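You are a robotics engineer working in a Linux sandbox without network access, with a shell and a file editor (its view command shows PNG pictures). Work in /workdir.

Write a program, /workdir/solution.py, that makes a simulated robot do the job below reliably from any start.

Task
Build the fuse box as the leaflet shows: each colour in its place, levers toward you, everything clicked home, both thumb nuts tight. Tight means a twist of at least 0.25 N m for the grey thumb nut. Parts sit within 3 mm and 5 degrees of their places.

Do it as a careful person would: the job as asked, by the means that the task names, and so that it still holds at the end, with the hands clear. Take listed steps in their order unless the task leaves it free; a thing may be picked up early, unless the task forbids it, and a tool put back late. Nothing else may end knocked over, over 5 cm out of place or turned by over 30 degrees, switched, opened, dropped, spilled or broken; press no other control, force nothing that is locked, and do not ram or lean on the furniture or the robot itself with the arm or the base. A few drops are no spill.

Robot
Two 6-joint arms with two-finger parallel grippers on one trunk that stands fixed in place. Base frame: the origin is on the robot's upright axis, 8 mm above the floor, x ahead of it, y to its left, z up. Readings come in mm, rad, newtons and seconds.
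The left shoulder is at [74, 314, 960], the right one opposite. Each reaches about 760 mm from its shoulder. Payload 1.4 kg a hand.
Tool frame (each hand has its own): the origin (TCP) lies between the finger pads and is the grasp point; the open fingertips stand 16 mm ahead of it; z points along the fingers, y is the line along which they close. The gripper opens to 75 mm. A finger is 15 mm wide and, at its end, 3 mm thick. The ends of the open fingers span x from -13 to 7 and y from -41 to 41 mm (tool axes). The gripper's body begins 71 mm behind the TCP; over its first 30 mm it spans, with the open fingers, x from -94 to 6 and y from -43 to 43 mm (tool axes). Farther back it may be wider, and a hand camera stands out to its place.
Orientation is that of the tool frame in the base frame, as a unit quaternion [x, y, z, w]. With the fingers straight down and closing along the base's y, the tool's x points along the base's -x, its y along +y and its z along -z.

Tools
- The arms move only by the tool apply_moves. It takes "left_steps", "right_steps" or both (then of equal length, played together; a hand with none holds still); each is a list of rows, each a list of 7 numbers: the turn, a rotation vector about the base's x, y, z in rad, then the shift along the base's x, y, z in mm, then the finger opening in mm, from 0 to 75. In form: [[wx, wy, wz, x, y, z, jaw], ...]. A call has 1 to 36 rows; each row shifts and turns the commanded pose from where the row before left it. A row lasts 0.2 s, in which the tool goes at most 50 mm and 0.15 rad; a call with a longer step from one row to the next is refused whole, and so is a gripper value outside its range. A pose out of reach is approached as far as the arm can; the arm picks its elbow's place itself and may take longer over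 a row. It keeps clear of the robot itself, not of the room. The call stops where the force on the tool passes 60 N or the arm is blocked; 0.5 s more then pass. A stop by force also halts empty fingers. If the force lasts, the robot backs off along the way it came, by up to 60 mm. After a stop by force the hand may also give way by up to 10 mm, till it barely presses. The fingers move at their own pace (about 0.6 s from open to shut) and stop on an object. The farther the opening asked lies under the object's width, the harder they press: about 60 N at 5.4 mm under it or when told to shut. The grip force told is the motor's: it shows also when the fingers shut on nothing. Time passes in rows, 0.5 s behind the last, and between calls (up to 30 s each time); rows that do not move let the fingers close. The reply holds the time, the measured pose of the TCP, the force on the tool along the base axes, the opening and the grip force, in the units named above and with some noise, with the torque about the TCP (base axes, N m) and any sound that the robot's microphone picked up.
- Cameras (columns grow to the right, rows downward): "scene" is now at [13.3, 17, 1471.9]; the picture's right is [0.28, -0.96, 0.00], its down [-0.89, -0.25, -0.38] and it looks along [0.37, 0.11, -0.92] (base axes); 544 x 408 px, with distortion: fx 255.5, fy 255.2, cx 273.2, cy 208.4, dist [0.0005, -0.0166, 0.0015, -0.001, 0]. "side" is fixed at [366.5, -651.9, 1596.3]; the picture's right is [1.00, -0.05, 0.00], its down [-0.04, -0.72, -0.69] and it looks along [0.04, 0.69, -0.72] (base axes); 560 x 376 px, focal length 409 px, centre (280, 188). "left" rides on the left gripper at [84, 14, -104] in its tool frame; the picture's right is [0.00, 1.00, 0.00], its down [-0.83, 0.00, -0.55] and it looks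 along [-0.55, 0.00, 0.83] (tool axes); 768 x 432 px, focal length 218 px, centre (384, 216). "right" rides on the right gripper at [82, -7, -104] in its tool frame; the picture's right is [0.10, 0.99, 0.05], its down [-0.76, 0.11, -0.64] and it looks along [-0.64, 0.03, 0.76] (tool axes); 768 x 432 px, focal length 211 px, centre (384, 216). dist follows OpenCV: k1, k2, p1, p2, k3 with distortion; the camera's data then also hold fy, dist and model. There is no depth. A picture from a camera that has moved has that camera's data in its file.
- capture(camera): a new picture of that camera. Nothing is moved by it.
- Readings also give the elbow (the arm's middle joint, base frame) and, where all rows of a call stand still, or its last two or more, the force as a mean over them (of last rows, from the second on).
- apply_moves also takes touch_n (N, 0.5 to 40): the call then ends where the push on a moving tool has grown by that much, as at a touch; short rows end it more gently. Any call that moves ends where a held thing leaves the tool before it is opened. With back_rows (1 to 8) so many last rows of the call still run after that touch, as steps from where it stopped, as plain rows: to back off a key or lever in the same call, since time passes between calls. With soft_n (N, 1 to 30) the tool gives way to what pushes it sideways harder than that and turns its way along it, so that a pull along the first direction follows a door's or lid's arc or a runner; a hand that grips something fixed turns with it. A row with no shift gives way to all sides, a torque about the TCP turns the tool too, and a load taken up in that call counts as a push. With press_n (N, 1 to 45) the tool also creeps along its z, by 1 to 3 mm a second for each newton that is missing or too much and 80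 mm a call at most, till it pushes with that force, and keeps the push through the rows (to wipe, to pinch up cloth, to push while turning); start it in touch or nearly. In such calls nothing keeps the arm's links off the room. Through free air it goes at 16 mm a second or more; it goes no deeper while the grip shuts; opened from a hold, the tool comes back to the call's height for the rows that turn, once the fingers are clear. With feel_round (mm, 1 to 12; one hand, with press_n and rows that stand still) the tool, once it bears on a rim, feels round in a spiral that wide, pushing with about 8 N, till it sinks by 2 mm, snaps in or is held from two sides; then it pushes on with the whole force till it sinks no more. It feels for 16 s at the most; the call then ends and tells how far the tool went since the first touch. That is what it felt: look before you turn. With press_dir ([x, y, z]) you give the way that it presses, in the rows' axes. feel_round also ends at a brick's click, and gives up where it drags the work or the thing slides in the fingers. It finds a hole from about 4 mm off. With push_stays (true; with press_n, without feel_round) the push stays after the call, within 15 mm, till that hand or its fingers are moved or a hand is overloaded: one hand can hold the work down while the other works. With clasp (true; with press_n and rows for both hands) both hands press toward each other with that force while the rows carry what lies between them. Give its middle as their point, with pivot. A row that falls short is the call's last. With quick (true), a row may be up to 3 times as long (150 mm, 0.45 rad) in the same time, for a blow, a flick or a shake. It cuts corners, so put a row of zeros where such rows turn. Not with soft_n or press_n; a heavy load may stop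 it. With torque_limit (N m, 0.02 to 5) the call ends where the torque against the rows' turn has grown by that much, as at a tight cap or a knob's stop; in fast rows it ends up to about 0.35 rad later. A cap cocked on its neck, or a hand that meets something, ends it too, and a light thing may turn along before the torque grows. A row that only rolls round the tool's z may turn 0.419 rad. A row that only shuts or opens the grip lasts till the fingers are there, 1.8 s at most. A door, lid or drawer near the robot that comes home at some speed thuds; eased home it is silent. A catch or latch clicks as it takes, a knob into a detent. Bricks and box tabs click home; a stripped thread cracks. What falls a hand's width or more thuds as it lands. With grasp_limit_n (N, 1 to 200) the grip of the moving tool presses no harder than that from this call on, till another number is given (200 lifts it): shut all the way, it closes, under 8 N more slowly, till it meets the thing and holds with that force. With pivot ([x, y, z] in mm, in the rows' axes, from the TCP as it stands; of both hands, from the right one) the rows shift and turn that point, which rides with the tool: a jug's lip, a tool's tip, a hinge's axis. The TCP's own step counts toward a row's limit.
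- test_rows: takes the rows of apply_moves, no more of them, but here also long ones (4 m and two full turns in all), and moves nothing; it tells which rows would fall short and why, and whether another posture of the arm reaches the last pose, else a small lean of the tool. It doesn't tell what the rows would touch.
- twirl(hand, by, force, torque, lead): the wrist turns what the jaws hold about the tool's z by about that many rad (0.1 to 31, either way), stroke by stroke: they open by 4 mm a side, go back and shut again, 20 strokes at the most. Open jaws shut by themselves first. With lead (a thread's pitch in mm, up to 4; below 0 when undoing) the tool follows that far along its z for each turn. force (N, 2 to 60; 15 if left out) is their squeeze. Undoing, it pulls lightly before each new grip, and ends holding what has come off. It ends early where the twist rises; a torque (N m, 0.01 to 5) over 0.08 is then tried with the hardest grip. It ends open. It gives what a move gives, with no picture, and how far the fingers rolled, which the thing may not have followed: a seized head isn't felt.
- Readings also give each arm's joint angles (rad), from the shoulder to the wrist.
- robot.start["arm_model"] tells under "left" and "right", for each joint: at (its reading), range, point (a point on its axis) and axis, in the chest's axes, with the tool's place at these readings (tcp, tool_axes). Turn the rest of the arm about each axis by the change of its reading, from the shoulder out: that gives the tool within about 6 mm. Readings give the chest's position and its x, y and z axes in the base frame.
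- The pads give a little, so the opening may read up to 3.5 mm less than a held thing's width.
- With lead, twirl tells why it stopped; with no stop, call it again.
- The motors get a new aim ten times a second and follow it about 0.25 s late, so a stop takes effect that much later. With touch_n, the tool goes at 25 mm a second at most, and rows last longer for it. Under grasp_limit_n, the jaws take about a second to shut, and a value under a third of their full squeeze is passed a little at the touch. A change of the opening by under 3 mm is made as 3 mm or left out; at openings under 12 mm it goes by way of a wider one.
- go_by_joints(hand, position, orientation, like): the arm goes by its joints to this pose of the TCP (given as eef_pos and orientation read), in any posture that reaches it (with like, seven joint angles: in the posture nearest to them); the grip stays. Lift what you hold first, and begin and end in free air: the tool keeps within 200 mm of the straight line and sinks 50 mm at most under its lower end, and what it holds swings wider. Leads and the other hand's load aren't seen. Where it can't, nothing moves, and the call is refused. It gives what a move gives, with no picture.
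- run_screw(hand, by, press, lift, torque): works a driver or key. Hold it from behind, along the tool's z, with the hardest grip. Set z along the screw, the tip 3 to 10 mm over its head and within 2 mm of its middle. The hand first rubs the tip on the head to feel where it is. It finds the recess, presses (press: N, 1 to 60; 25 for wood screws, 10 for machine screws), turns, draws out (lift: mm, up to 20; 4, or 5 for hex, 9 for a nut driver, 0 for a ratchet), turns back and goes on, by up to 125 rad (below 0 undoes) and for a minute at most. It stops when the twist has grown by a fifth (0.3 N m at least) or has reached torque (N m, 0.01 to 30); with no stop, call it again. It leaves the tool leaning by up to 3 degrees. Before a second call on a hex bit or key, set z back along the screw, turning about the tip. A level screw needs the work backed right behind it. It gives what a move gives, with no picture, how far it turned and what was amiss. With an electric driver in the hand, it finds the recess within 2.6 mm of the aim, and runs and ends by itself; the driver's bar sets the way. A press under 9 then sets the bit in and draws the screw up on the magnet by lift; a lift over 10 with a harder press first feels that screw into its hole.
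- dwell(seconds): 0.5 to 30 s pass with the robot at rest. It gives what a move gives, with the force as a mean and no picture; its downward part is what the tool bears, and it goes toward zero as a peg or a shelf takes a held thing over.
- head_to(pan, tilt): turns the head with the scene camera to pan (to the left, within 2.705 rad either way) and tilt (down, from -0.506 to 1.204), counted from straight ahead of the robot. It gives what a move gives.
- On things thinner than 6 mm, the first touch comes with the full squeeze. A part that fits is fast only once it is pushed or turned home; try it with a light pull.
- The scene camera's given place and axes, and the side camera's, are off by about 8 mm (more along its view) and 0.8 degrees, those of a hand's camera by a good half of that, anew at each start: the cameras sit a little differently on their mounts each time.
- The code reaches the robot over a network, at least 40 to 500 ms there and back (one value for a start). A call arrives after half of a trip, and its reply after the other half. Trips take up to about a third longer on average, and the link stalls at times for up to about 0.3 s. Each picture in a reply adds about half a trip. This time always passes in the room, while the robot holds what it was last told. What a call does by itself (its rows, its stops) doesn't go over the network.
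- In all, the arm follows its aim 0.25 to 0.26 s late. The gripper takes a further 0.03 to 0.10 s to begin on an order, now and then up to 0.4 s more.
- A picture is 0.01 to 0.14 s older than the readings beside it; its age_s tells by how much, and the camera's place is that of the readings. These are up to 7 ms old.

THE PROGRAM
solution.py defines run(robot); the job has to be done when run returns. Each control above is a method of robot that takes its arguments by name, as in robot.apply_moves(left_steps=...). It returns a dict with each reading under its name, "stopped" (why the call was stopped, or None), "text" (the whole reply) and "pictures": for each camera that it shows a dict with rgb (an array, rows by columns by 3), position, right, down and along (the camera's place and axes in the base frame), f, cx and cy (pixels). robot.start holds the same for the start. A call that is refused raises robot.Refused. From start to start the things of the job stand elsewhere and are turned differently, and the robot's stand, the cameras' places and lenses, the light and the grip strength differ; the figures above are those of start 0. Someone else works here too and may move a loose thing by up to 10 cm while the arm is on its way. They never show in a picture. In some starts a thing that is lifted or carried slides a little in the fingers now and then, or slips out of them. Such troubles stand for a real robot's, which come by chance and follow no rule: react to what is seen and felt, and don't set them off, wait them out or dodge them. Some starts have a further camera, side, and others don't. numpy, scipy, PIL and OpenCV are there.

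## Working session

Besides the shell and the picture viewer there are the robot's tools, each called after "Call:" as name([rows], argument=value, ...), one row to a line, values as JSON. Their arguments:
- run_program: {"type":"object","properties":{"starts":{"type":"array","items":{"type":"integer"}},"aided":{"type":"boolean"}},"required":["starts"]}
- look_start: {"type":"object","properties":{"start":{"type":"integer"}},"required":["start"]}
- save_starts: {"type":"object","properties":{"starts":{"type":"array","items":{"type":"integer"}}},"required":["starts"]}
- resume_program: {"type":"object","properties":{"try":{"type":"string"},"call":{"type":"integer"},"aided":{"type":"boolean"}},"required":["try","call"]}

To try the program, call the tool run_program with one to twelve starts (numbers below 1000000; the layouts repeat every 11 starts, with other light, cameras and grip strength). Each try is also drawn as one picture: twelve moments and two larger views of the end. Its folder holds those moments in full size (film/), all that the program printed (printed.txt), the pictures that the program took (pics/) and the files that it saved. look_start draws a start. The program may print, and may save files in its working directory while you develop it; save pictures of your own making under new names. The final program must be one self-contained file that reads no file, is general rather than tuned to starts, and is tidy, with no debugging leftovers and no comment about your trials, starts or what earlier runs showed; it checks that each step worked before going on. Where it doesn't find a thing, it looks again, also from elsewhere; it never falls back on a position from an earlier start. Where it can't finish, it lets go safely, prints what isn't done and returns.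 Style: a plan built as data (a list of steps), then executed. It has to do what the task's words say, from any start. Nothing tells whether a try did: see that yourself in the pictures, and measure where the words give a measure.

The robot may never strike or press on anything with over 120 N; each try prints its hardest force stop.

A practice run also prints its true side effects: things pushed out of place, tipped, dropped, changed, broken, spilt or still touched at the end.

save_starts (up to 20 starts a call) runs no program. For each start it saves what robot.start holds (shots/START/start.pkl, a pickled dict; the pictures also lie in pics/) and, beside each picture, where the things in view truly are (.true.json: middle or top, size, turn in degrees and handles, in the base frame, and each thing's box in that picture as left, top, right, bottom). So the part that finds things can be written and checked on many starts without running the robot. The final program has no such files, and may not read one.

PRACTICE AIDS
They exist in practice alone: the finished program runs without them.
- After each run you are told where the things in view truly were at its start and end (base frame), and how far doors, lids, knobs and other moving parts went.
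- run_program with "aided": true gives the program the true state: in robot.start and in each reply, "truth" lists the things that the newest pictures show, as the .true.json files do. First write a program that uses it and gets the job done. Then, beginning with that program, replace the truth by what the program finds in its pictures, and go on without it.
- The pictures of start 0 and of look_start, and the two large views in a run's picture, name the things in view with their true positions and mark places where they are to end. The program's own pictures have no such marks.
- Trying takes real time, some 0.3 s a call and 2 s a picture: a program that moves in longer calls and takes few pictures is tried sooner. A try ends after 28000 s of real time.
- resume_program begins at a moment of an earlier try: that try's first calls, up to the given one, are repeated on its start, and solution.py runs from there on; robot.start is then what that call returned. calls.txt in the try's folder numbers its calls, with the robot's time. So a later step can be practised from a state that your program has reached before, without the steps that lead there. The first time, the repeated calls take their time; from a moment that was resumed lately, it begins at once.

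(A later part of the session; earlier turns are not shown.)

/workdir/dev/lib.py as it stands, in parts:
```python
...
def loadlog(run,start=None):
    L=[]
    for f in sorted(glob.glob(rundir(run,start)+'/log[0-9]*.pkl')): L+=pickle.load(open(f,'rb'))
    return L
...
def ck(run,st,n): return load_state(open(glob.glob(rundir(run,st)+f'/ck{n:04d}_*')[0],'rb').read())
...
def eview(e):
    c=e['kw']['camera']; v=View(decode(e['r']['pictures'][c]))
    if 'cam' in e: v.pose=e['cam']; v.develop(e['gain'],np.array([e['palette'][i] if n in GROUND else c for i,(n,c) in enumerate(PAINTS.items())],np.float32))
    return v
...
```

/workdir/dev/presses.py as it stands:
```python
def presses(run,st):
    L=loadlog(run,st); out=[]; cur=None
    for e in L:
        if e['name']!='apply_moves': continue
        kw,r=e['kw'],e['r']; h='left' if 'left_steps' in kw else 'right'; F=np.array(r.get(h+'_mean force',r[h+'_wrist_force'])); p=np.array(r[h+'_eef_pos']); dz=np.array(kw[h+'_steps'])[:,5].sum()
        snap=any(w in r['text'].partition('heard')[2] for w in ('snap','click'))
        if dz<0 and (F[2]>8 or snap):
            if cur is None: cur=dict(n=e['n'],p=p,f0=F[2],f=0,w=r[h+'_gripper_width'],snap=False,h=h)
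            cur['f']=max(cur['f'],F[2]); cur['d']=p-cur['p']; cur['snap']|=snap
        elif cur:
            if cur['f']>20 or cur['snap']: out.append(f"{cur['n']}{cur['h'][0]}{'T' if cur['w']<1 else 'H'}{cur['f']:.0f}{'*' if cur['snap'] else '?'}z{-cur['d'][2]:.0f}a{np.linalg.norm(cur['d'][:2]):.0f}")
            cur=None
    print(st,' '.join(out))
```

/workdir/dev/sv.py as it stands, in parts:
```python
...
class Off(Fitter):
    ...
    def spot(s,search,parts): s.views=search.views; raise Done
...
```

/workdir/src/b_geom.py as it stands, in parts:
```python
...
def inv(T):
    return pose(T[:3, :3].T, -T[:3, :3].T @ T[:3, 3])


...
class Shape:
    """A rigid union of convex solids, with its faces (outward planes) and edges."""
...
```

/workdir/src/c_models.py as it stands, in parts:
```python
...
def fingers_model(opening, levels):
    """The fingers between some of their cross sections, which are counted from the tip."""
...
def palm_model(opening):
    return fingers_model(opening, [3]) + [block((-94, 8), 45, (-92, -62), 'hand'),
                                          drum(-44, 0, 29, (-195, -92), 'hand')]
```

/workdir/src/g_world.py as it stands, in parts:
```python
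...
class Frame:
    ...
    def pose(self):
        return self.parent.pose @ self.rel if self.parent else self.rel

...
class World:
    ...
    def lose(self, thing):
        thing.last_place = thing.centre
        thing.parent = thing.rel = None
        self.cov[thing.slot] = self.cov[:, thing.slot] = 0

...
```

```bash
cd /workdir && cat dev/plan_map.py | cut -c1-220; sed -n 144,153p dev/lib.py | cut -c1-200; cat >> dev/lib.py <<'E'
def reseek(run,st,n,ns,kind,L=None,cls=None):
    """state of checkpoint n, with the part sought in the logged views ns"""
    L=L or loadlog(run,st); F=ck(run,st,n); W=F.world; D={e['n']:e for e in L}; V=[]
    P=[p for p in W.parts if p.kind==kind and p not in F.fitted][:1]
    for p in P:
        if p.rel is not None: W.lose(p)
    for k in ns:
        e=D[k]; v=eview(e); K=W.board.pose@inv(e['things'][0][1]); v.pose=K@v.pose
        v.own=[(Shape(m),K@T) for T,w in e['hands'].values() for m in (fingers_model(w,range(3)),palm_model(w))]; V.append(v)
    F.spot((cls or Search)(V,W),P); return F,P[0],V
E
./q "
F,p,V=reseek(30,76,800,[805,807,809,811],'brown busbar'); print(fmt(inv(F.world.board.pose)@p.pose)); open('/tmp/s76.bin','wb').write(dump_state(F)); topmap(F,win=(400,800,-250,300),s=2)
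R=Route(F.world,p); print(R.flat,len(R.slides()),[np.round(w[:2]).tolist() for w in map(sum,R.slides())][:40]); print(min(c.min() for *_,c in R.pick_ups(R.place))); slacks(F,p)"
```

```text
def topmap(F,name='a',extra=(),win=(150,850,-520,620),s=1.1,marks=()):
    """the relief from above, robot at the bottom"""
    W=F.world; x0,x1,y0,y1=win
    X,Y=np.meshgrid(np.arange(x1,x0,-1/s),np.arange(y1,y0,-1/s),indexing='ij')
    R=W.relief(extra=list(extra)); P=np.stack([X,Y,0*X+W.board.pose[2,3]],-1).reshape(-1,3)
    H=-R.over(np.eye(4)[None],P,BARE)[0].reshape(X.shape)
    im=cv2.applyColorMap(np.clip((np.sign(H+12)*abs(H+12)**.6)*17,0,255).astype(np.uint8),cv2.COLORMAP_TURBO)[:,:,::-1].copy()
    px=lambda p:(int((y1-p[1])*s),int((x1-p[0])*s))
    for p in W.parts:
        if p.rel is not None: cv2.putText(im,p.kind[:9],px(p.centre),0,.4,(255,255,255),1)
    for sd in SIDES:
        for r in (600,700): cv2.circle(im,px(ROOT[sd]),int(r*s),(200,200,200),1)
    for m in marks: cv2.circle(im,px(m),3,(255,0,255),-1)
    sheet([im],1,name)
def say(F,part,leg):
    W=F.world; K=inv(W.board.pose)
    if not leg: return 'None'
    s=f"{part.kind}@{apply(K,part.centre).round().tolist()} {leg.action} c{leg.cost:.1f}"
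    if leg.action=='drag':
        T=leg.tool; s+=f" {leg.hand.side} by{(K[:3,:3]@leg.way).round().tolist()} at{apply(inv(leg.pose)@T,lowest_tip(T)).round().tolist()}"
    elif leg.action=='pick':
        G=grasps_of(part.kind,W.scale); T=off_ground(W,*G.askew(leg.pose,leg.skew))[leg.grasp]; s+=f" {leg.hand.side} at{G.points[leg.grasp].round().tolist()} w{G.widths[leg.grasp]:.0f} sk{leg.skew} then {leg.then and le
    else: return s
    q,m=leg.hand.reach(T)
    return s+f" lean{np.degrees(np.arccos(-T[2,2])):.0f} q{q.round(2).tolist()} m{m:.1f}"
def plan_for(F,kind,idx=None):
    W=F.world; step=[s for s in PLAN if s.kind==kind][idx or 0]; goal=raised(F.seat(step),step.release)
    loose=[p for p in W.parts if p.rel is not None and p not in F.fitted]
    for p in loose:
        if p.kind==kind:
            t=time.time(); c,q,leg=first_move(W,p,loose,goal); print(apply(inv(W.board.pose),p.centre).round(),'%.1f'%c,say(F,q,leg),'%.1fs'%(time.time()-t))
def slacks(F,p,top=4):
    W=F.world; R=Route(W,p); G=R.grasps; out=[]
    for tw in R.kind.twins:
        T=R.place@tw; tools=off_ground(W,T@R.poses,G.openings); ok=np.flatnonzero(G.open_at(T)); c=R.relief.cost(tools[ok],G.openings[ok]); ok,c=ok[np.isfinite(c)],c[np.isfinite(c)]
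        for h in F.hands:
            if len(ok):
                q,m=h.reach(tools[ok]); k=np.argmax(m); out.append((round(m[k],1),h.side,round(np.degrees(np.arccos(-tools[ok[k],2,2]))),G.points[ok[k]].round().tolist(),round(c[k],1),round(G.costs[ok[k]],1),q[k].round(2
    print(p.kind,p.centre.round(),'dist',[round(np.linalg.norm((p.centre-ROOT[s])[:2])) for s in SIDES])
    for o in sorted(out,key=lambda o:-o[0])[:top]: print('  ',*o)
def restore(F,e):
    """sets a checkpointed crew to the estimates of a capture entry; gives hand and view"""
    W=F.world; h=W.hands[e['kw']['camera']]
    v=View(decode(e['r']['pictures'][h.side])); v.develop(h.gain,h.palette); v.pose=e['cam']
    for s,(T,w) in e['hands'].items():
        H=W.hands[s]; H.open_to(w); H.rel=inv(H.arm.pose)@T
    for t,(k,T,n,u,_) in zip(W.known(),e['things']):
        assert t.kind==k; t.rel=inv(t.parent.pose)@T if t.parent else T; t.shown,t.support=n,u
    v.own=W.moving_items()
    return h,v
[-17.7, 144.8, -0.3] [87.8, -20.7, -20.8]
True 1 [[-1.0, 20.0]]
inf
brown busbar [630.  48. 750.] dist [623, 668]
   -6.8 right 30 [53.0, 7.0, 2.0] 5.1 11.9 [0.47, 1.5, 0.22, 0.96, 1.29, -0.61]
   -6.8 right 30 [-53.0, -7.0, 2.0] 5.1 11.9 [0.47, 1.5, 0.22, 0.96, 1.29, -0.61]
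   -22.7 left 15 [71.0, 7.0, 2.0] 3.6 9.5 [-0.39, 1.53, 0.22, 1.36, 1.81, -1.55]
   -22.7 left 15 [-71.0, -7.0, 2.0] 3.6 9.5 [-0.39, 1.53, 0.22, 1.36, 1.81, -1.55]
```

View /workdir/v/a.png

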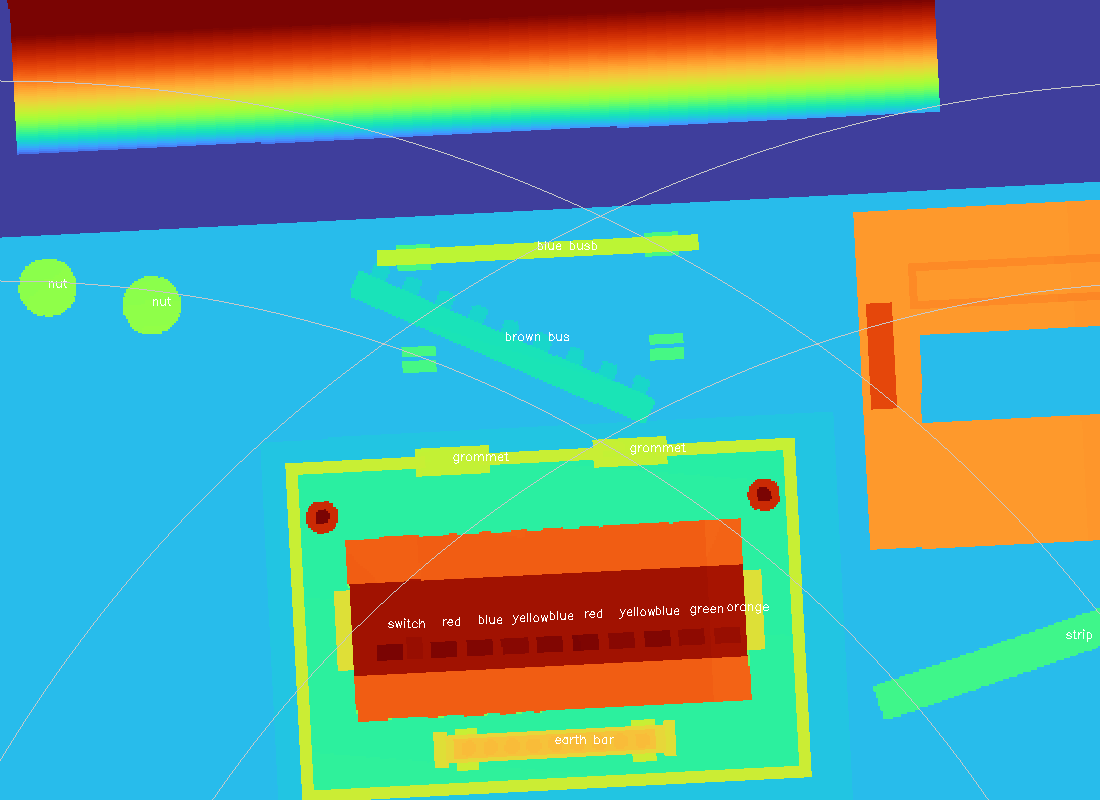

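```bash
cd /workdir && awk -F'[][]' '$2>=810 && $2<=1260' runs/030_start84/trace.txt | cut -c1-160; awk -F'[][]' '$2>=780 && $2<=960' runs/030_start78/trace.txt | cut -c1-160; ./q "
L=loadlog(30,78); moves(L,'brown comb')
L=loadlog(30,84); moves(L,'blue comb'); print(caps(L,813,870)); show(L,[815,822,824,850,852,854],win=None,s=1,mode='over',cols=2)"
```

```text
[813] blue busbar drag c15.8 l from[-496.0,227.0,-8.0] by[0.0,-140.0,0.0] at[-4.0,5.0,11.0] lean36
[823] !! blue busbar: the blue busbar is not where it was
[849] blue busbar pick c26.4 l at[50,-4,2] yz z[0.0,1.0,0.0] sk0 lean0
[851] !! blue busbar: the blue busbar is not where it was
[896] !! blue busbar: it is not in sight
[942] !! blue busbar: it is not in sight
[988] !! blue busbar: it is not in sight
[1034] !! blue busbar: it is not in sight
[1080] !! blue busbar: it is not in sight
[1126] !! blue busbar: it is not in sight
[1153] blue busbar drag c14.6 l from[-530.0,149.0,-8.0] by[0.0,-60.0,0.0] at[5.0,4.0,7.0] lean24
[1165] blue busbar pick c26.6 l at[-67,4,2] yz z[-0.0,-1.0,0.0] sk0 lean0
[1178] blue busbar hand_over c0.0 r at[0,0,10] yy z[0.7,0.0,-0.7] sk0.0 lean42
[1198] blue busbar fit c4.4
[1224] cover pick c22.7 r at[110,5,52] yx z[0.0,-0.7,-0.7] sk0 lean45
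[1234] cover lay c0.0 [470.0,280.0]
[1247] cover pick c6.1 l at[110,5,52] yx z[0.0,0.7,-0.7] sk0 lean44
[1260] cover fit c0.0
[787] brown busbar drag c19.5 l from[-522.0,230.0,-8.0] by[0.0,-140.0,0.0] at[17.0,5.0,4.0] lean53
[797] !! brown busbar: the brown busbar is not where it was
[805] brown busbar drag c19.1 l from[-518.0,227.0,-6.0] by[0.0,-140.0,0.0] at[17.0,5.0,4.0] lean53
[815] !! brown busbar: the brown busbar is not where it was
[823] brown busbar drag c18.9 l from[-518.0,224.0,-6.0] by[0.0,-140.0,0.0] at[17.0,5.0,4.0] lean53
[833] brown busbar pick c29.8 l at[-71,-5,2] yz z[0.3,1.0,0.0] sk0 lean15
[836] !! brown busbar: the brown busbar is not where it was
[844] brown busbar pick c30.6 l at[71,5,2] yz z[-0.3,-1.0,0.0] sk0 lean15
[858] brown busbar hand_over c0.0 r at[-24,0,12] yy z[0.7,0.0,-0.7] sk0.0 lean58
[883] brown busbar fit c5.9
[910] blue busbar pick c12.1 l at[-48,0,9] yy z[0.0,0.0,-1.0] sk27 lean13
[922] blue busbar fit c0.0
[950] nut pick c5.0 l at[0,0,17] yy z[0.6,0.0,-0.8] sk0 lean40
3 [645.0, 428.0, 736.0] 101.0 90 [733.0, 739.0]
775 [614.0, 625.0, 736.0] 102.0 90 [733.0, 739.0]
786 [590.0, 783.0, 736.0] 102.0 90 [733.0, 739.0]
814 [586.0, 783.0, 736.0] 102.0 90 [733.0, 739.0]
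832 [451.0, 762.0, 736.0] 103.0 90 [733.0, 739.0]
857 [450.0, 762.0, 754.0] 102.0 90 [751.0, 757.0]
860 [423.0, 8.0, 931.0] -128.0 44 [921.0, 941.0]
884 [414.0, 223.0, 819.0] -80.0 1 [808.0, 830.0]
889 [414.0, 224.0, 812.0] -80.0 1 [801.0, 823.0]
893 [414.0, 224.0, 806.0] -80.0 0 [796.0, 816.0]
903 [415.0, 225.0, 799.0] -80.0 1 [788.0, 810.0]
1183 [417.0, 227.0, 799.0] -80.0 0 [788.0, 809.0]
1235 [418.0, 229.0, 799.0] -80.0 0 [788.0, 809.0]
1400 [416.0, 230.0, 799.0] -81.0 0 [788.0, 809.0]
3 [699.0, -107.0, 739.0] 93.0 90 [736.0, 742.0]
780 [696.0, 43.0, 739.0] 93.0 90 [737.0, 742.0]
791 [691.0, 241.0, 739.0] 92.0 90 [737.0, 742.0]
802 [686.0, 441.0, 739.0] 92.0 90 [737.0, 742.0]
812 [683.0, 519.0, 739.0] 92.0 90 [737.0, 742.0]
822 [550.0, 513.0, 739.0] 92.0 90 [737.0, 742.0]
850 [604.0, 550.0, 739.0] 91.0 90 [737.0, 742.0]
1164 [547.0, 549.0, 739.0] 92.0 90 [737.0, 742.0]
1177 [546.0, 549.0, 753.0] 91.0 90 [750.0, 756.0]
1179 [418.0, -12.0, 934.0] 20.0 30 [911.0, 956.0]
1199 [514.0, 18.0, 825.0] 92.0 1 [815.0, 835.0]
1204 [512.0, 16.0, 806.0] 93.0 0 [796.0, 815.0]
1210 [512.0, 18.0, 806.0] 93.0 1 [796.0, 816.0]
1217 [512.0, 17.0, 797.0] 92.0 0 [788.0, 807.0]
1417 [513.0, 19.0, 797.0] 92.0 0 [788.0, 807.0]
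1585 [514.0, 17.0, 797.0] 93.0 0 [788.0, 807.0]
[815, 817, 822, 824, 826, 828, 830, 832, 834, 836, 838, 840, 842, 844, 846, 848, 850, 852, 854, 856, 858, 860, 862, 864, 866, 868, 870]
```

View /workdir/v/a.png

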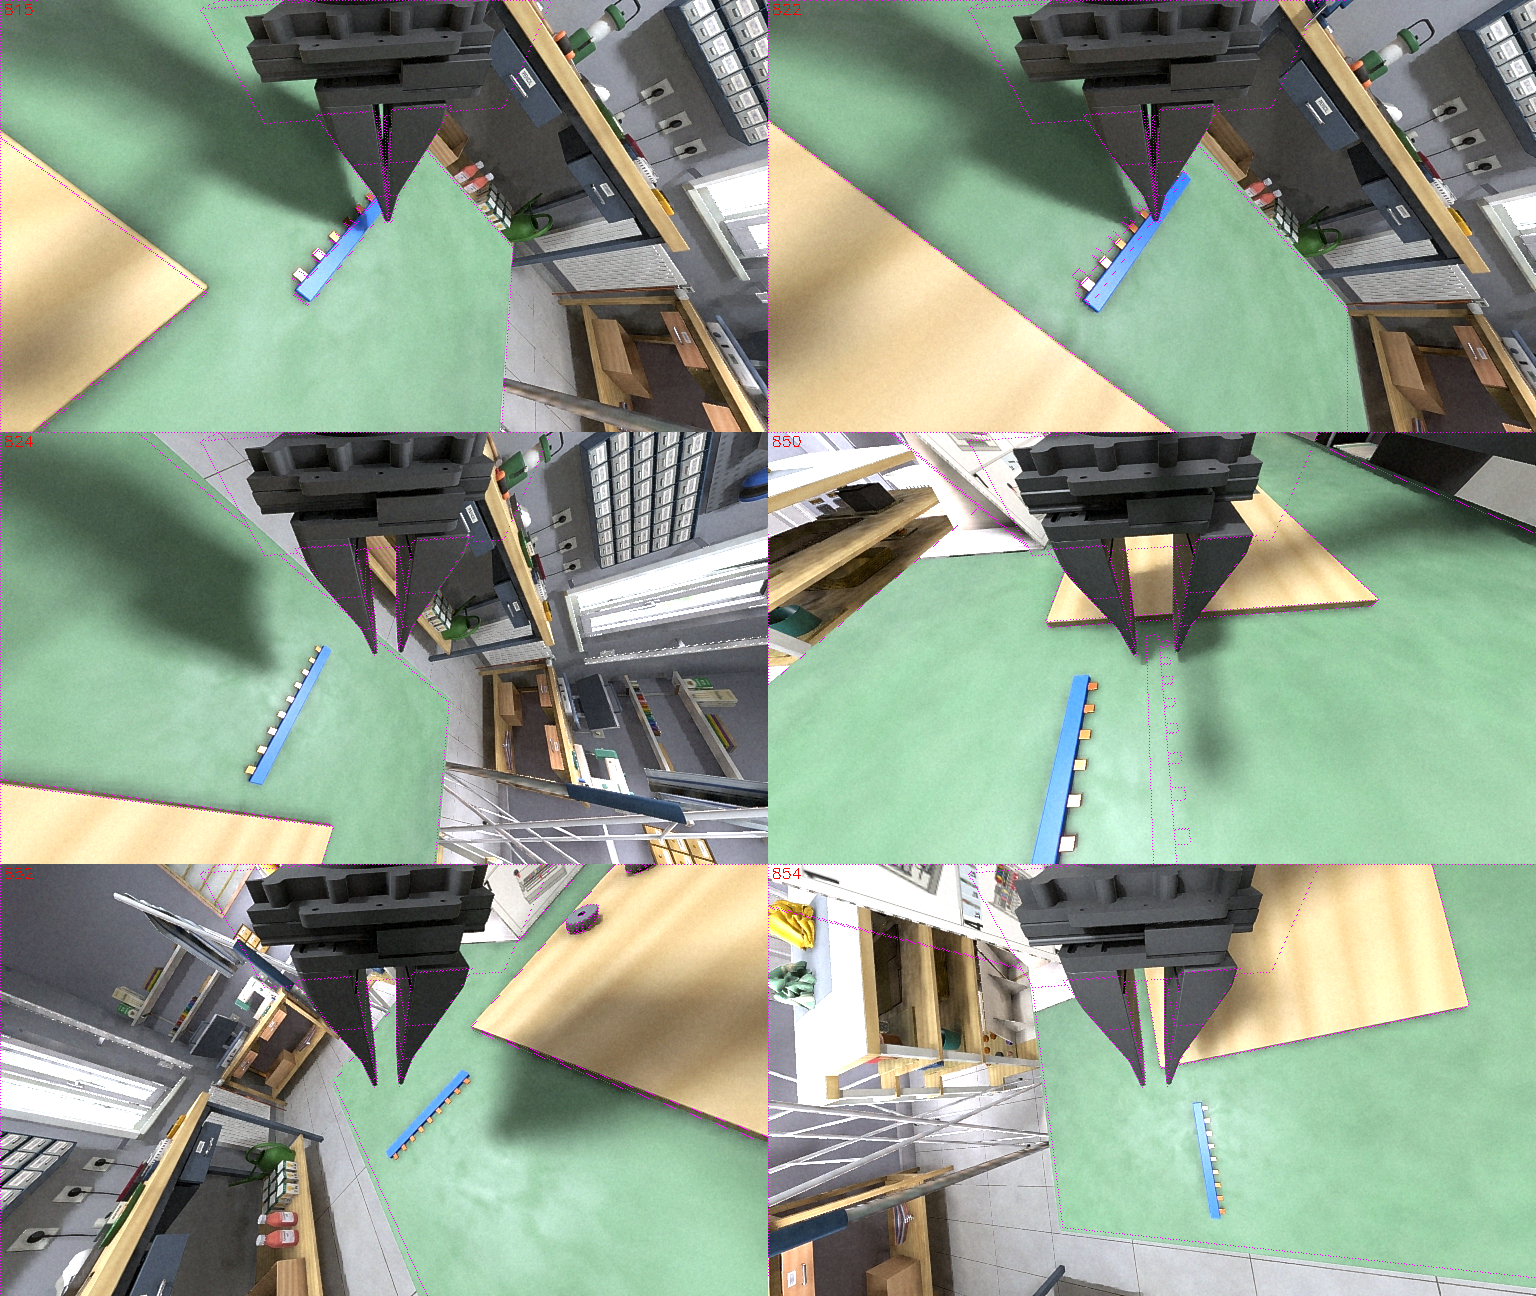

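```bash
cd /workdir && cat src/f_find.py
```

```text
# --------------------------------------------------------------------------------------------
# Finding things by their colours
# --------------------------------------------------------------------------------------------

BINS = (24, 56, 56)     # brightness and two hues
GROUND = ('wood', 'table', 'mat')


def colour_codes(rgb):
    light, *hues = np.moveaxis(np.log(rgb + 25) @ HUE_AXES, -1, 0)
    stretch = 27 / np.sqrt(np.hypot(*hues) + 0.12)
    places = [(light - 5.8) * 6] + [hue * stretch + 28 for hue in hues]
    return np.ravel_multi_index([place.astype(np.int32) for place in places], BINS, mode='clip')


def detail(rgb):
    tones = np.log(rgb + 25) @ HUE_AXES
    return cv2.GaussianBlur(tones, (0, 0), 0.8) - cv2.GaussianBlur(tones, (0, 0), 2.5)


def colour_odds(name, rgb):
    """Log odds of each colour code for a paint on faces that look sideways, and on faces that look up."""
    chance, tables, ground = np.random.default_rng(0), [], name in GROUND
    doubt, shadow = (0.1, 0.65) if ground else (0.25, 0.3)
    for level, wander, bounce, gloss in ((0.56, 0.33, 0.085 if name == 'white' else 0.14, 0.02), (1, 0.17, 0.02, 0.08)):
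        a, b, c, d, e = chance.normal(size=(5, 20000, 1))
        colour = np.mean(rgb) + (rgb - np.mean(rgb)) * np.exp(doubt * a)
        colour += chance.normal(size=colour.shape) * 0.2 * doubt * np.ptp(rgb)
        warmth = (bounce * abs(c) + 0.02 * np.roll(c, 1) - 0.01) * [0.8, 0, -1]
        colour *= level * np.exp(wander * b - shadow * np.maximum(e - 0.3, 0) + warmth)
        colour += (230 - colour) * gloss * np.maximum(d, 0) ** 2 * (not ground)
        if name == 'fir':       # it shows in thin lines only, which blend with what is around
            colour += (colour[:, 1:2] * [1.25, 1, 0.45] - colour) * np.clip(0.15 + 0.25 * np.roll(d, 2), 0, 0.6)
            colour *= np.exp(0.3 * d) * 0.8 / np.sqrt(level)
            colour += (PAINTS['wood'] - colour) * np.clip(0.2 * np.roll(d, 1), 0, 0.4)
        codes = colour_codes(np.clip(colour + chance.normal(size=colour.shape) * 2, 0, 255))
        density = gaussian_filter(np.bincount(codes, minlength=np.prod(BINS)).reshape(BINS).astype(float), 0.7)
        tables.append(np.log(60 * density / density.max() + 1).ravel())
    if name == 'slate':     # it mirrors what is over it, which may be a dark hand
        tables[1] = np.maximum(tables[1], tables[0] - 0.5)
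    return np.array(tables, np.float32)


@cache
def palette_odds(palette):
    return np.array([colour_odds(name, rgb) for name, rgb in zip(PAINTS, palette)])


def learn_colours(views, items):
    """From known items: gains that make a camera's white white, and the paints as it then shows them."""
    seen = {name: [] for name in ('white',) + GROUND}
    for view in views:
        drawing = Drawing(view, items + view.own, fine=1)
        paint = (drawing.paint * (drawing.rise > 0.9))[drawing.face]
        for name, found in seen.items():
            found.append(view.rgb[cv2.erode((paint == PAINT[name]).astype(np.uint8), np.ones((3, 3))) > 0][::7])
    palette = np.array(list(PAINTS.values()), np.float32)
    white = np.vstack(seen.pop('white'))
    cast = np.median(unit(white[white.max(1) <= max(250, np.percentile(white.max(1), 10))]), axis=0)
    gain = palette[PAINT['white']] / cast / np.percentile(np.linalg.norm(white, axis=1), 60)
    for name, found in seen.items():
        found = np.vstack(found) * gain
        hues = (np.log(found + 25) @ HUE_AXES)[:, 1:]
        commonest = np.median(hues, axis=0)
        for _ in range(6):
            near = np.linalg.norm(hues - commonest, axis=1)
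            near = near <= np.percentile(near, 35)
            commonest = hues[near].mean(0)
        palette[PAINT[name]] = np.percentile(found[near], 60, axis=0)
    return gain.astype(np.float32), palette


class Search:
    """Looks in several views for what the known items leave unexplained."""

    def __init__(self, views, world, without=()):
        self.views, self.world, self.chance = views, world, world.chance
        self.level = world.board.pose[2, 3]
        self.codes = [colour_codes(view.rgb).astype(np.int32) for view in views]
        self.odds = [palette_odds(tuple(map(tuple, view.palette))) for view in views]
        self.explain(world.items(without))

    def ground(self, points):
        return self.world.ground(points)

    def explain(self, items):
        self.items, self.known, self.nearness = items, [], []
        for view, code, odds in zip(self.views, self.codes, self.odds):
            drawing = Drawing(view, items + view.own, fine=1)
            paint = drawing.paint[drawing.face]
            known = odds[paint, (drawing.rise > 0.7).astype(int)[drawing.face], code]
            known = np.where(paint > 0, known, odds[1:].max((0, 1))[code] - 0.5)
            self.known.append(np.maximum(known, 0.7))
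            self.nearness.append(drawing.nearness)

    def score(self, shape, poses, count=240):
        """From -1 to 1: how much better the pictures are explained with the shape at each pose."""
        points, normals, paints = (a[:count] for a in shape.dots)
        points, normals = np.c_[points, np.ones(len(points))].T.astype(np.float32), normals.T.astype(np.float32)
        looks = (2 * paints + (poses[:, 2, :3] @ normals > 0.7)) * np.prod(BINS)
        total, weight = np.outer([-0.03, 0.1], np.full(len(poses), len(paints)))
        for view, code, odds, known, nearness in zip(self.views, self.codes, self.odds, self.known, self.nearness):
            M = (inv(view.pose) @ poses)[:, :3].astype(np.float32)
            middle = view.pixels(M[:, :, 3])
            some = np.flatnonzero((M[:, 2, 3] > 40) & (abs(middle - view.centre) < view.size * 0.6).all(1))
            local, facing = M[some] @ points, M[some, :, :3] @ normals
            near = 1 / np.maximum(local[:, 2], 10)
            u, v = ((local[:, k] * near * view.f + view.centre[k]).astype(np.int32) for k in (0, 1))
            inside = (u >= 0) & (u < view.size[0]) & (v >= 0) & (v < view.size[1])
            at = (v * view.size[0] + u) * inside
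            share = np.maximum(-(local * facing).sum(1), 0) / (local ** 2).sum(1) * view.f
            share *= inside & (nearness.take(at) * (local[:, 2] - 6) < 1)
            gain = np.clip((odds.take(looks[some] + code.take(at)) - known.take(at)) / 2.5, -1, 1)
            total[some] += (share * gain).sum(1)
            weight[some] += share.sum(1)
        return total / weight

    def agreement(self, shape, poses):
        """How well the pictures agree with drawings of the shape at poses in one spot: by colours, and by fine detail."""
        (gains, areas, products, powers), power = np.zeros((4, len(poses))), 0
        for view, code, odds, known in zip(self.views, self.codes, self.odds, self.known):
            if not view.shows(apply(poses[0], shape.middle)):
                continue
            (u0, v0), (u1, v1) = window = view.window([(shape, T) for T in poses], 4)
            drawings = [Drawing(view, [(shape, T)] + self.items + view.own, window) for T in poses]
            region = cv2.dilate(np.uint8([drawing.mask(0) for drawing in drawings]).max(0), np.ones((5, 5))) > 0
            seen, code, known = detail(view.rgb[v0:v1, u0:u1])[region], code[v0:v1, u0:u1], known[v0:v1, u0:u1]
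            power += np.vdot(seen, seen)
            for k, drawing in enumerate(drawings):
                face, drawn = drawing.face[::2, ::2], detail(drawing.rgb)[region]
                gain = odds[drawing.paint[face], (drawing.rise > 0.7).astype(int)[face], code] - known
                gain = np.where(np.isin(drawing.paint[face], FICKLE), np.maximum(2.5 - known, 0), gain)[drawing.mask(0)]
                gains[k] += np.clip(gain / 2.5, -1, 1).sum()
                areas[k] += len(gain)
                products[k] += np.vdot(drawn, seen)
                powers[k] += np.vdot(drawn, drawn)
        return 1.4 * gains / (areas.max() + 20) + products / np.sqrt(powers * power + 1e-6)

    def in_the_open(self, shape, poses):
        centres = poses[:, :3] @ [*shape.middle, 1]
        return np.all([(abs(apply(inv(T), centres + up * UP) - other.middle) > other.high - other.middle - 2).any(1)
                       for other, T in self.items if other.radius < 200 for up in (0, 20)], axis=0)

    def merit(self, shape, rests, poses, count=240):
        """The score, less something for poses that lean, float or sink."""
        corners = poses[:, :3, :3] @ shape.corners[::3].T + poses[:, :3, 3:]
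        level = self.ground(corners.transpose(0, 2, 1).reshape(-1, 3))[0].reshape(corners[:, 2].shape)
        height = (corners[:, 2] - level).min(1)
        lean = 1 - (poses[:, 2, :3] @ np.array(rests)[:, 2, :3].T).max(1)
        return self.score(shape, poses, count) - np.minimum(5 * lean, 0.1) - np.minimum((height - 1) ** 2 / 250, 0.6)

    def guesses(self, shape, rests, paint, count):
        """Resting poses that put a point of this paint on an unexplained pixel of its colour."""
        poses = [np.zeros((0, 4, 4))]
        points, normals, paints = shape.dots
        pairs = np.argwhere((np.array(rests)[:, 2, :3] @ normals.T > (0.5 if paint == 'white' else -0.5)) & (paints == PAINT[paint]))
        for view, code, odds, known in zip(self.views, self.codes, self.odds, self.known):
            own = odds[PAINT[paint], 1] if paint == 'white' else odds[PAINT[paint]].max(0)
            likely = (own > odds[1:].max((0, 1)) - 2)[code] & (own[code] > known + 1.5)
            pixels = np.argwhere(likely)[:, ::-1] + 0.5
            spots = view.on_level(pixels, self.level + 20)
            pixels = pixels[self.ground(spots)[1] & (np.linalg.norm(spots - view.pose[:3, 3], axis=1) < 900)]
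            if len(pixels) < 3 or not len(pairs):
                continue
            n = min(count // len(self.views), 50 * len(pixels))
            pixels = pixels[self.chance.integers(len(pixels), size=n)]
            rest, point = pairs[self.chance.integers(len(pairs), size=n)].T
            T = np.array(rests)[rest]
            T[:, :3, :3] = Rotation.from_rotvec(self.chance.uniform(0, 2 * np.pi, (n, 1)) * UP).as_matrix() @ T[:, :3, :3]
            arm = np.einsum('nij,nj->ni', T[:, :3, :3], points[point])
            rise = arm[:, 2:] - (T[:, 2, :3] @ shape.corners.T).min(1, keepdims=True)
            level = self.ground(view.on_level(pixels, self.level + rise))[0]
            T[:, :3, 3] = view.on_level(pixels, level[:, None] + rise) - arm
            poses.append(T[self.ground(T[:, :3, 3])[1]])
        return np.concatenate(poses)

    def improve(self, shape, rests, T):
        """Climbs from a pose to the best one nearby."""
        middle = shift(shape.middle)
        for size in (1.0, 0.8, 0.6, 0.45, 0.3, 0.2):
            steps = self.chance.normal(size=(160, 6)) * self.freedom(shape) * size
            steps[0] = 0
            poses = np.tile(T @ middle, (len(steps), 1, 1))
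            poses[:, :3, :3] = Rotation.from_rotvec(steps[:, 3:]).as_matrix() @ poses[:, :3, :3]
            poses[:, :3, 3] += steps[:, :3]
            best = np.argsort(-self.merit(shape, rests, poses @ inv(middle), 140))[:5]
            T = nudge(T @ middle, steps[best].mean(0)) @ inv(middle)
        return T

    @staticmethod
    def freedom(shape):
        """How far a roughly known pose may be off."""
        return np.r_[5, 5, 2, np.array([2, 2, 7]) / max(shape.radius, 20)]

    def settle(self, shape, T, reaches=(5, 3, 2)):
        """Fits a pose to the edges in the nearest views.  Gives it with the share of edges that were found."""
        centre = apply(T, shape.middle)
        views = sorted((v for v in self.views if v.shows(centre)), key=lambda v: np.linalg.norm(v.pose[:3, 3] - centre))
        for reach in reaches:
            sets = [Edges(Drawing(view, [(shape, T)] + self.items + view.own, view.window([(shape, T)], 8)), 0, reach)
                    for view in views[:7]]
            A = screws(inv(T) @ shift(centre)) * self.freedom(shape) * max(0.7, reach / 6)
            x, _, support = adjust([[edges for edges in sets if len(edges.points)]], [T], np.zeros(6), A @ A.T)
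            T = T @ twist(x)
        return T, support[0]

    def best(self, shape, rests, poses, count=8):
        """The best pose near any of these, with its merit by colours and by edges."""
        poses = poses[self.in_the_open(shape, poses)]
        for dots, kept in ((16, 5000), (60, 500), (240, 500)):
            poses = poses[np.argsort(-self.score(shape, poses, dots))[:kept]]
        found, tried = [], np.zeros(len(poses))
        while len(poses) and len(found) < 2 * count:
            found.append(self.improve(shape, rests, poses[0]))
            away = np.linalg.norm((poses - poses[0])[:, :3] @ [*shape.middle, 1], axis=1)
            alike = (poses[:, :3, :3] * poses[0, :3, :3]).sum((1, 2)) > 2.5
            tried += away < 50
            keep = ((away > 0.4 * shape.radius) | ~alike) & (tried < 5 + count * (away.max() < 50))
            poses, tried = poses[keep], tried[keep]
        found = np.reshape(found, (-1, 4, 4))
        scores = self.merit(shape, rests, found) - 2 * ~self.in_the_open(shape, found)
        best = [self.settle(shape, found[i]) for i in np.argsort(-scores)[:count] if scores[i] > -0.05]
        best = [(self.merit(shape, rests, T[None])[0] + 2 * support, T) for T, support in best
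                if support > 0.1 and self.in_the_open(shape, T[None])[0]]
        return max(best, key=lambda pair: pair[0], default=(0, None))

    def find(self, part, rests, paints, enough):
        """Where a part lies, if it is in sight.  Where it seems to be, all ways of lying are tried."""
        shape = part.shape
        merit, T = self.best(shape, rests, np.concatenate([self.guesses(shape, rests, paint, 30000) for paint in paints]))
        if 0.2 < merit < 1:
            x, y, _ = centre = apply(T, shape.middle)
            poses = np.array([turn('z', a) @ rest @ shift(-shape.middle) for rest in rests for a in range(0, 360, 5)])
            poses[:, 2, 3] += self.ground(centre)[0] - (poses[:, 2, :3] @ shape.corners.T + poses[:, 2, 3:]).min(1)
            poses = np.concatenate([shift(x + a, y + b, 0) @ poses for a in range(-8, 9, 4) for b in range(-8, 9, 4)])
            merit, T = max((merit, T), self.best(shape, rests, poses), key=lambda pair: pair[0])
        return T if merit > enough else None

    def rivals(self, part):
        """The poses that look like a part's own, and for each how much better it agrees with the pictures."""
        shape, kind, T = part.shape, KINDS[part.kind], part.pose
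        poses = np.array([T] + [T @ A for A in kind.look_alikes])
        floor = self.world.ground(apply(T, shape.corners))[0].min()

        def heights():
            return (poses[:, 2, :3] @ shape.corners.T).min(1) + poses[:, 2, 3] - floor

        if isinstance(part.parent, Hand):
            misfits = [abs(np.ptp(apply(inv(part.parent.pose) @ U, shape.corners)[:, 1]) - part.parent.width) for U in poses]
            possible = np.array(misfits) < misfits[0] + 1.5
        else:
            ups = np.array([(rest @ twin)[2, :3] for rest in kind.rests for twin in kind.twins])
            possible = np.r_[True, (poses[1:, 2, :3] @ ups.T).max(1) > 0.8]
            sight = min((view.pose[:3, 3] - part.centre for view in self.views), key=np.linalg.norm)
            poses[:, :3, 3] += np.outer(heights().clip(0, max(heights()[0], 0)) - heights(), sight / sight[2])
        worth = np.full(len(poses), -np.inf)
        for k in np.flatnonzero(possible):
            poses[k], worth[k] = self.settle(shape, poses[k])
        worth[possible] += self.agreement(shape, poses[possible])
        worth -= np.minimum(heights() + 1, 0) ** 2 / 100
        return poses[1:], np.maximum(worth[1:] - worth[0], -1)

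    def out_of_step(self, part):
        """A better pose for a part, if the features that repeat along it have been matched one place off."""
        if period := KINDS[part.kind].period:
            poses, worth = zip(*(self.settle(part.shape, part.pose @ shift(k * period, 0, 0)) for k in (0, -1, 1)))
            best = np.argmax(self.agreement(part.shape, np.array(poses)) + worth + [0.1, 0, 0])
            return poses[best] if best else None

    def swung(self, part, pads):
        """The best pose for a part that may have swung round between the pads, and the share of its edges found."""
        slides = np.array([shift(x, 0, z) for x in range(-15, 16, 5) for z in range(-15, 16, 5)])
        poses = np.vstack([pads @ turn('y', angle) @ slides @ inv(pads) @ part.pose for angle in range(-120, 121, 4)])
        poses = poses[np.argsort(-self.score(part.shape, poses))[:24:3]]
        return max((self.settle(part.shape, T, (10, 6, 3, 2)) for T in poses), key=lambda pair: pair[1])

    def has_moved(self, part):
        """Whether a part is plainly seen near by, but not where it was taken to be."""
        shape, kind = part.shape, KINDS[part.kind]
        T, support = self.settle(shape, part.pose)
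        T = self.find(part, kind.rests, kind.paints, max(self.score(shape, T[None])[0] + 2 * support + 0.3, 0.6))
        return T is not None and 10 < cdist(apply(T, shape.corners), apply(part.pose, shape.corners)).min(1).max() < 150


class Rummage(Search):
    """A search for parts that have fallen into the box or onto other things, where they may lie at a slant."""

    @cached_property
    def relief(self):
        return self.world.relief()

    def ground(self, points):
        heights = self.relief.over(np.eye(4)[None], points.reshape(-1, 3), BARE).reshape(points.shape[:-1])
        level, in_bounds = self.world.ground(points)
        return np.maximum(points[..., 2] - heights, level), in_bounds

    def in_the_open(self, shape, poses):
        centres = poses[:, :3] @ [*shape.middle, 1]
        return centres[:, 2] > self.ground(centres)[0]

    @staticmethod
    def freedom(shape):
        return np.r_[5, 5, 4, np.full(3, 7 / max(shape.radius, 20))]

    def find(self, part, rests, paints, enough):
        slants = [turn(axis, angle) for axis in 'xy' for angle in (-36, -18, 0, 18, 36)]
        return super().find(part, [slant @ rest for rest in KINDS[part.kind].rests for slant in slants], paints, enough + 0.1)


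def from_above(view, image, z, x, y):
    """The image laid onto the level z, in steps of 3 mm."""
    X, Y = np.meshgrid(np.arange(*x, 3.0), np.arange(*y, 3.0), indexing='ij')
    return np.log(sample(image, view.project(np.dstack([X, Y, np.full(X.shape, z)]))) + 25)


def find_base(view, shapes, guess, distance, turns):
    """The base's rough pose near a guess, by comparing top views.  Gives the likeness and the pose."""
    x, y, z = guess[:3, 3].round() + 8 * UP
    seen = from_above(view, view.rgb, z, (x - 120 - distance, x + 120 + distance),
                      (y - 150 - distance, y + 150 + distance))
    found = []
    for angle in turns:
        T = guess @ turn('z', angle)
        drawn = Drawing(view, [(shape, T) for shape in shapes], fine=1).rgb
        model = from_above(view, drawn, z, (x - 120, x + 120), (y - 150, y + 150))
        _, likeness, _, (j, i) = cv2.minMaxLoc(cv2.matchTemplate(seen, model, cv2.TM_CCOEFF_NORMED))
        found.append((likeness, shift(3 * i - distance, 3 * j - distance, 0) @ T))
    return max(found, key=lambda pair: pair[0])
```

```bash
cd /workdir && cat src/d_see.py
```

```text
# --------------------------------------------------------------------------------------------
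# Drawing models and fitting them to pictures
# --------------------------------------------------------------------------------------------

class View:
    """A picture without distortion and the pose of its camera (x right, y down, z ahead)."""

    def __init__(self, picture):
        rgb = np.asarray(picture['rgb'])
        self.f, self.centre = picture['f'], np.array([picture['cx'], picture['cy']])
        if picture.get('dist') is not None:
            cx, cy = self.centre - 0.5
            given = np.array([[self.f, 0, cx], [0, picture.get('fy', self.f), cy], [0, 0, 1]])
            plain = np.array([[self.f, 0, cx], [0, self.f, cy], [0, 0, 1]])
            rgb = cv2.undistort(rgb, given, np.asarray(picture['dist'], float), None, plain)
        self.rgb = rgb.astype(np.float32)
        self.palette = np.array(list(PAINTS.values()), np.float32)
        self.size = np.array(rgb.shape[1::-1])
        axes = np.c_[picture['right'], picture['down'], picture['along']]
        self.told = pose(Rotation.from_matrix(axes).as_matrix(), picture['position'])
        self.pose = self.told

    def develop(self, gain, palette):
        self.rgb, self.palette = np.minimum(self.rgb * gain, 255 * gain.min()), palette

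    def pixels(self, local):
        return local[..., :2] / np.maximum(local[..., 2:], 1e-3) * self.f + self.centre

    def project(self, points):
        return self.pixels(apply(inv(self.pose), points))

    def shows(self, point):
        local = apply(inv(self.pose), point)
        return local[2] > 30 and (abs(self.pixels(local) - self.centre) < self.size * 0.55).all()

    def on_level(self, pixels, z):
        """Where the rays through these pixels meet the level z."""
        flat = (np.asarray(pixels, float) - self.centre) / self.f
        ray = np.concatenate([flat, np.ones_like(flat[..., :1])], -1) @ self.pose[:3, :3].T
        return self.pose[:3, 3] + ray * (z - self.pose[2, 3]) / np.minimum(ray[..., 2:], -1e-3)

    def window(self, items, margin):
        """The part of the picture that holds the items, as two corners."""
        local = np.vstack([apply(inv(self.pose) @ T, shape.corners) for shape, T in items])
        pixels = self.pixels(local)
        low = np.clip(np.floor(pixels.min(0) - margin), 0, self.size - 2)
        high = np.clip(np.ceil(pixels.max(0) + margin), low + 2, self.size)
        return low.astype(int), high.astype(int)


class Drawing:
    """Items (shape, pose) as a view would show them: the face seen in each pixel, and colours."""

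    def __init__(self, view, items, window=None, fine=2):
        self.view, self.items, self.fine = view, items, fine
        self.low, high = window or (np.zeros(2, int), view.size)
        size = (high - self.low) * fine
        rays = [((self.low[k] + (np.arange(size[k]) + 0.5) / fine - view.centre[k]) / view.f)
                .astype(np.float32) for k in (0, 1)]
        nearness = np.zeros(size[::-1], np.int32)
        base = np.zeros(size[::-1], np.int32)
        self.first = [1]
        for shape, T in items:
            self._draw(shape, inv(view.pose) @ T, rays, nearness, base)
            self.first.append(self.first[-1] + len(shape.planes))
        self.face, self.nearness = base + (nearness & 31), nearness.view(np.float32)
        self.paint = np.concatenate([[0]] + [shape.paints for shape, _ in items])
        self.rise = np.concatenate([[1]] + [shape.planes[:, :3] @ T[2, :3] for shape, T in items])
        self.rise[self.paint == PAINT['hand']] = 0
        colours = view.palette[self.paint] * (0.58 + np.where(self.rise > 0, 0.42, 0.15) * self.rise)[:, None]
        image = np.take(np.minimum(colours, 255).astype(np.uint8), self.face, axis=0)
        image = cv2.resize(image, tuple(high - self.low), interpolation=cv2.INTER_AREA)
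        self.rgb = cv2.GaussianBlur(image.astype(np.float32), (0, 0), 0.6)

    def _draw(self, shape, M, rays, nearness, base):
        """Casts rays at each solid.  The low bits of an inverse depth hold the face's number."""
        local = apply(M, shape.corners)
        pixels = (self.view.pixels(local) - self.low) * self.fine
        starts, size = shape.first_corner[:-1], nearness.shape[::-1]
        lows = np.clip(np.minimum.reduceat(pixels, starts) - 1, 0, size).astype(int)
        highs = np.clip(np.maximum.reduceat(pixels, starts) + 1, 0, size).astype(int)
        normal = shape.planes[:, :3] @ M[:3, :3].T
        offset = shape.planes[:, 3] - normal @ M[:3, 3]
        slope = (-normal / np.where(abs(offset) < 1e-3, 1e-3, offset)[:, None]).astype(np.float32)
        shown = (highs > lows).all(1) & (np.maximum.reduceat(local[:, 2], starts) > 5)
        for s in np.flatnonzero(shown):
            (u0, v0), (u1, v1), f0 = lows[s], highs[s], shape.first_face[s]
            across, down = rays[0][u0:u1], rays[1][v0:v1, None]
            enter, leave = None, np.float32(0)
            for f in range(f0, shape.first_face[s + 1]):
                level = slope[f, 0] * across + (slope[f, 1] * down + slope[f, 2])
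                if offset[f] > 0:
                    level = level.view(np.int32) & ~31 | (f - f0)
                    enter = level if enter is None else np.minimum(enter, level, out=enter)
                else:
                    leave = np.maximum(level, leave, out=level)
            if enter is not None:
                hit = (enter.view(np.float32) > leave) & (enter > nearness[v0:v1, u0:u1])
                np.copyto(nearness[v0:v1, u0:u1], enter, where=hit)
                np.copyto(base[v0:v1, u0:u1], self.first[-1] + f0, where=hit)

    def face_at(self, pixels):
        at = np.clip((pixels - self.low) * self.fine, 0, np.array(self.face.shape[::-1]) - 1).astype(int)
        return self.face[at[..., 1], at[..., 0]]

    def mask(self, index):
        face = self.face[::self.fine, ::self.fine]
        return (face >= self.first[index]) & (face < self.first[index + 1])


def sample(image, pixels):
    pixels = (pixels - 0.5).astype(np.float32)
    return cv2.remap(image, pixels[..., 0], pixels[..., 1], cv2.INTER_LINEAR, borderMode=cv2.BORDER_REPLICATE)


def slopes(image, pixels, normal, reach):
    """The change of brightness and hue along short lines that cross edges."""
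    line = pixels[:, None] + np.arange(-reach - 0.5, reach + 1)[:, None] * normal[:, None]
    along = normal[:, None, ::-1] * [1, -1]
    profile = sum(sample(image, line + k * along) for k in (-1, 0, 1)) / 3
    return np.diff(np.log(profile + 25), axis=1) @ HUE_AXES


HUE_AXES = np.array([[0.58, 0.58, 0.58], [0.9, -0.9, 0], [0.5, 0.5, -1.0]], np.float32).T
TAPER = np.array([0.15, 0.55, 0.9, 1, 0.9, 0.55, 0.15], np.float32)


class Edges:
    """Points on an item's drawn edges, each with the few likeliest places of it in the picture."""

    def __init__(self, drawing, index, reach, spacing=3.0):
        self.view, self.reach = drawing.view, reach
        view = drawing.view
        shape, T = drawing.items[index]
        M = inv(view.pose) @ T
        local = apply(M, shape.corners)
        facing = shape.planes @ inv(M)[:, 3] > 0
        edges = shape.edges[facing[shape.edges[:, 2:]].any(1)]
        a, b = local[edges[:, 0]], local[edges[:, 1]]
        length = np.linalg.norm(np.cross(b - a, unit(a + b)), axis=1) * view.f / np.maximum((a + b)[:, 2] / 2, 60)
        count = np.maximum(np.round(length / spacing), length > 1.2).astype(int)
        edges = np.repeat(edges, count, axis=0)
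        share = (np.arange(len(edges)) - np.repeat(np.cumsum(count) - count, count) + 0.5) / np.repeat(count, count)
        a, b = local[edges[:, 0]], local[edges[:, 1]]
        at = a + share[:, None] * (b - a)
        pixels = view.pixels(at)
        normal = unit(view.pixels(at + 0.01 * unit(b - a)) - pixels)[:, ::-1] * [1, -1]
        sides = [drawing.face_at(pixels + k * 0.6 * normal) - drawing.first[index] for k in (-1, 1)]
        keep = (at[:, 2] > 15) & (pixels > 4).all(1) & (pixels < view.size - 4).all(1) & (sides[0] != sides[1])
        keep &= np.any([side == edges[:, k] for side in sides for k in (2, 3)], axis=0)
        keep = np.flatnonzero(keep)
        if len(keep):
            drawn = slopes(drawing.rgb, pixels[keep] - drawing.low, normal[keep], 4)
            strength = np.linalg.norm(drawn, axis=2)
            clear = strength[:, 3:6].max(1) > np.maximum(0.05, 0.45 * strength[:, 2:7].max(1))
            keep, drawn = keep[clear], drawn[clear]
        self.ends, self.share = edges[keep, :2], share[keep, None]
        self.points = shape.corners[self.ends[:, 0]] * (1 - self.share) + shape.corners[self.ends[:, 1]] * self.share
        self.normal, self.pixels = normal[keep], pixels[keep]
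        self.places = self.trust = np.zeros((0, 3))
        if len(keep):
            self._match(drawn, slopes(view.rgb, self.pixels, self.normal, reach + 4))

    def _match(self, drawn, seen):
        model = drawn[:, 1:-1]
        power = np.einsum('ntc,ntc,t->n', model, model, TAPER)[:, None]

        def likeness(profile):
            parts = np.lib.stride_tricks.sliding_window_view(profile, 7, axis=1)
            energy = np.einsum('ndct,ndct,t->nd', parts, parts, TAPER)
            return np.einsum('ndct,ntc->nd', parts, model * TAPER[:, None]), energy

        def summit(c):
            bend = np.minimum(c[:, :-2] - 2 * c[:, 1:-1] + c[:, 2:], -1e-6)
            return np.clip((c[:, :-2] - c[:, 2:]) / (2 * bend), -0.8, 0.8)

        c, energy = likeness(seen)
        inner = c[:, 1:-1]
        agree = np.clip(inner / np.sqrt(power * (energy[:, 1:-1] + 0.002)), 0, 1)
        trust = agree ** 3 * np.clip(inner / power / 0.5, 0, 1) * np.clip(inner / np.sqrt(power) / 0.15, 0, 1)
        trust *= (inner >= c[:, :-2]) & (inner > c[:, 2:])
        places = np.arange(inner.shape[1]) - inner.shape[1] // 2 + summit(c) - summit(likeness(drawn)[0])
        best = np.argsort(-trust, axis=1)[:, :max(3, self.reach // 4)]
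        self.trust = np.take_along_axis(trust, best, 1)
        self.places = np.take_along_axis(places, best, 1) + (self.pixels * self.normal).sum(1)[:, None]

    def misses(self, T, slack):
        """For a pose of the item: each point's miss, its weight, and its gradient by a twist of the item."""
        M = inv(self.view.pose) @ T
        local = apply(M, self.points)
        depth = np.maximum(local[:, 2:], 5)
        off = self.places - (self.view.pixels(local) * self.normal).sum(1)[:, None]
        odds = self.trust * np.exp(-0.5 * (off / slack) ** 2)
        total = odds.sum(1)
        miss = (odds * off).sum(1) / (total + 1e-9)
        weight = (odds * self.trust).sum(1) / (total + 0.1)
        slope = np.c_[self.normal, -(self.normal * local[:, :2] / depth).sum(1)] * self.view.f / depth @ M[:3, :3]
        return miss, weight, np.c_[slope, np.cross(self.points, slope)]

    def likeliest(self, T, ways):
        """The twist that fits best, out of those made of up to one step along each of the ways (columns)."""
        rates = (self.misses(T, 1)[2] @ ways).astype(np.float32)
        off = (self.places - (self.pixels * self.normal).sum(1)[:, None]).astype(np.float32)
        some = slice(None, None, len(off) // 250 + 1)
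        grid = np.arange(-self.reach - 4, self.reach + 4, 0.5)[:, None, None]
        chance = np.random.default_rng(0)
        steps = chance.uniform(-1, 1, (6000, ways.shape[1])) * chance.uniform(0.3, 1, (6000, 1))
        for slack, size in ((2, 0.08), (1.4, 0.04), (1, 0.02), (0.8, 0)):
            table = (self.trust[some] * np.exp(-0.5 * ((off[some] - grid) / slack) ** 2)).max(2)
            at = np.clip(2 * (steps @ rates[some].T - grid.min()) + 0.5, 0, len(grid) - 1).astype(int)
            best = steps[np.argsort(-np.take_along_axis(table, at, 0).sum(1))[:20]]
            steps = np.vstack([best, np.repeat(best, 40, 0) + chance.normal(size=(800, ways.shape[1])) * size])
        return ways @ best[0]


EDGE_NOISE = 1.2    # px; wide, because neighbouring points of an edge err together


def adjust(edge_sets, poses, expected, covariance):
    """Twists the poses so that the edges (a list for each pose) fall on their places.

    The twists are a priori as expected, within the covariance.  Returns them, the information
    that the pictures hold on them, and for each pose the share of its edges that were found.
    """
    x, prior = np.zeros(6 * len(poses)), np.linalg.inv(covariance)
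    for stage in (1, 0.85, 0.7, 0.55, 0.4, 0.2, 0, 0):
        information, pull, support = np.zeros_like(prior), np.zeros_like(x), np.zeros(len(poses))
        for i, (sets, T) in enumerate(zip(edge_sets, poses)):
            own = slice(6 * i, 6 * i + 6)
            for edges in sets:
                miss, weight, slope = edges.misses(T @ twist(x[own]), 0.7 * (0.85 * edges.reach) ** stage)
                information[own, own] += slope.T @ (slope * weight[:, None]) / EDGE_NOISE ** 2
                pull[own] += slope.T @ (weight * miss) / EDGE_NOISE ** 2
                support[i] += weight.sum() / (sum(len(e.points) for e in sets) + 5)
        x = x + np.linalg.solve(information + prior, pull - prior @ (x - expected))
    return x, information, support
```

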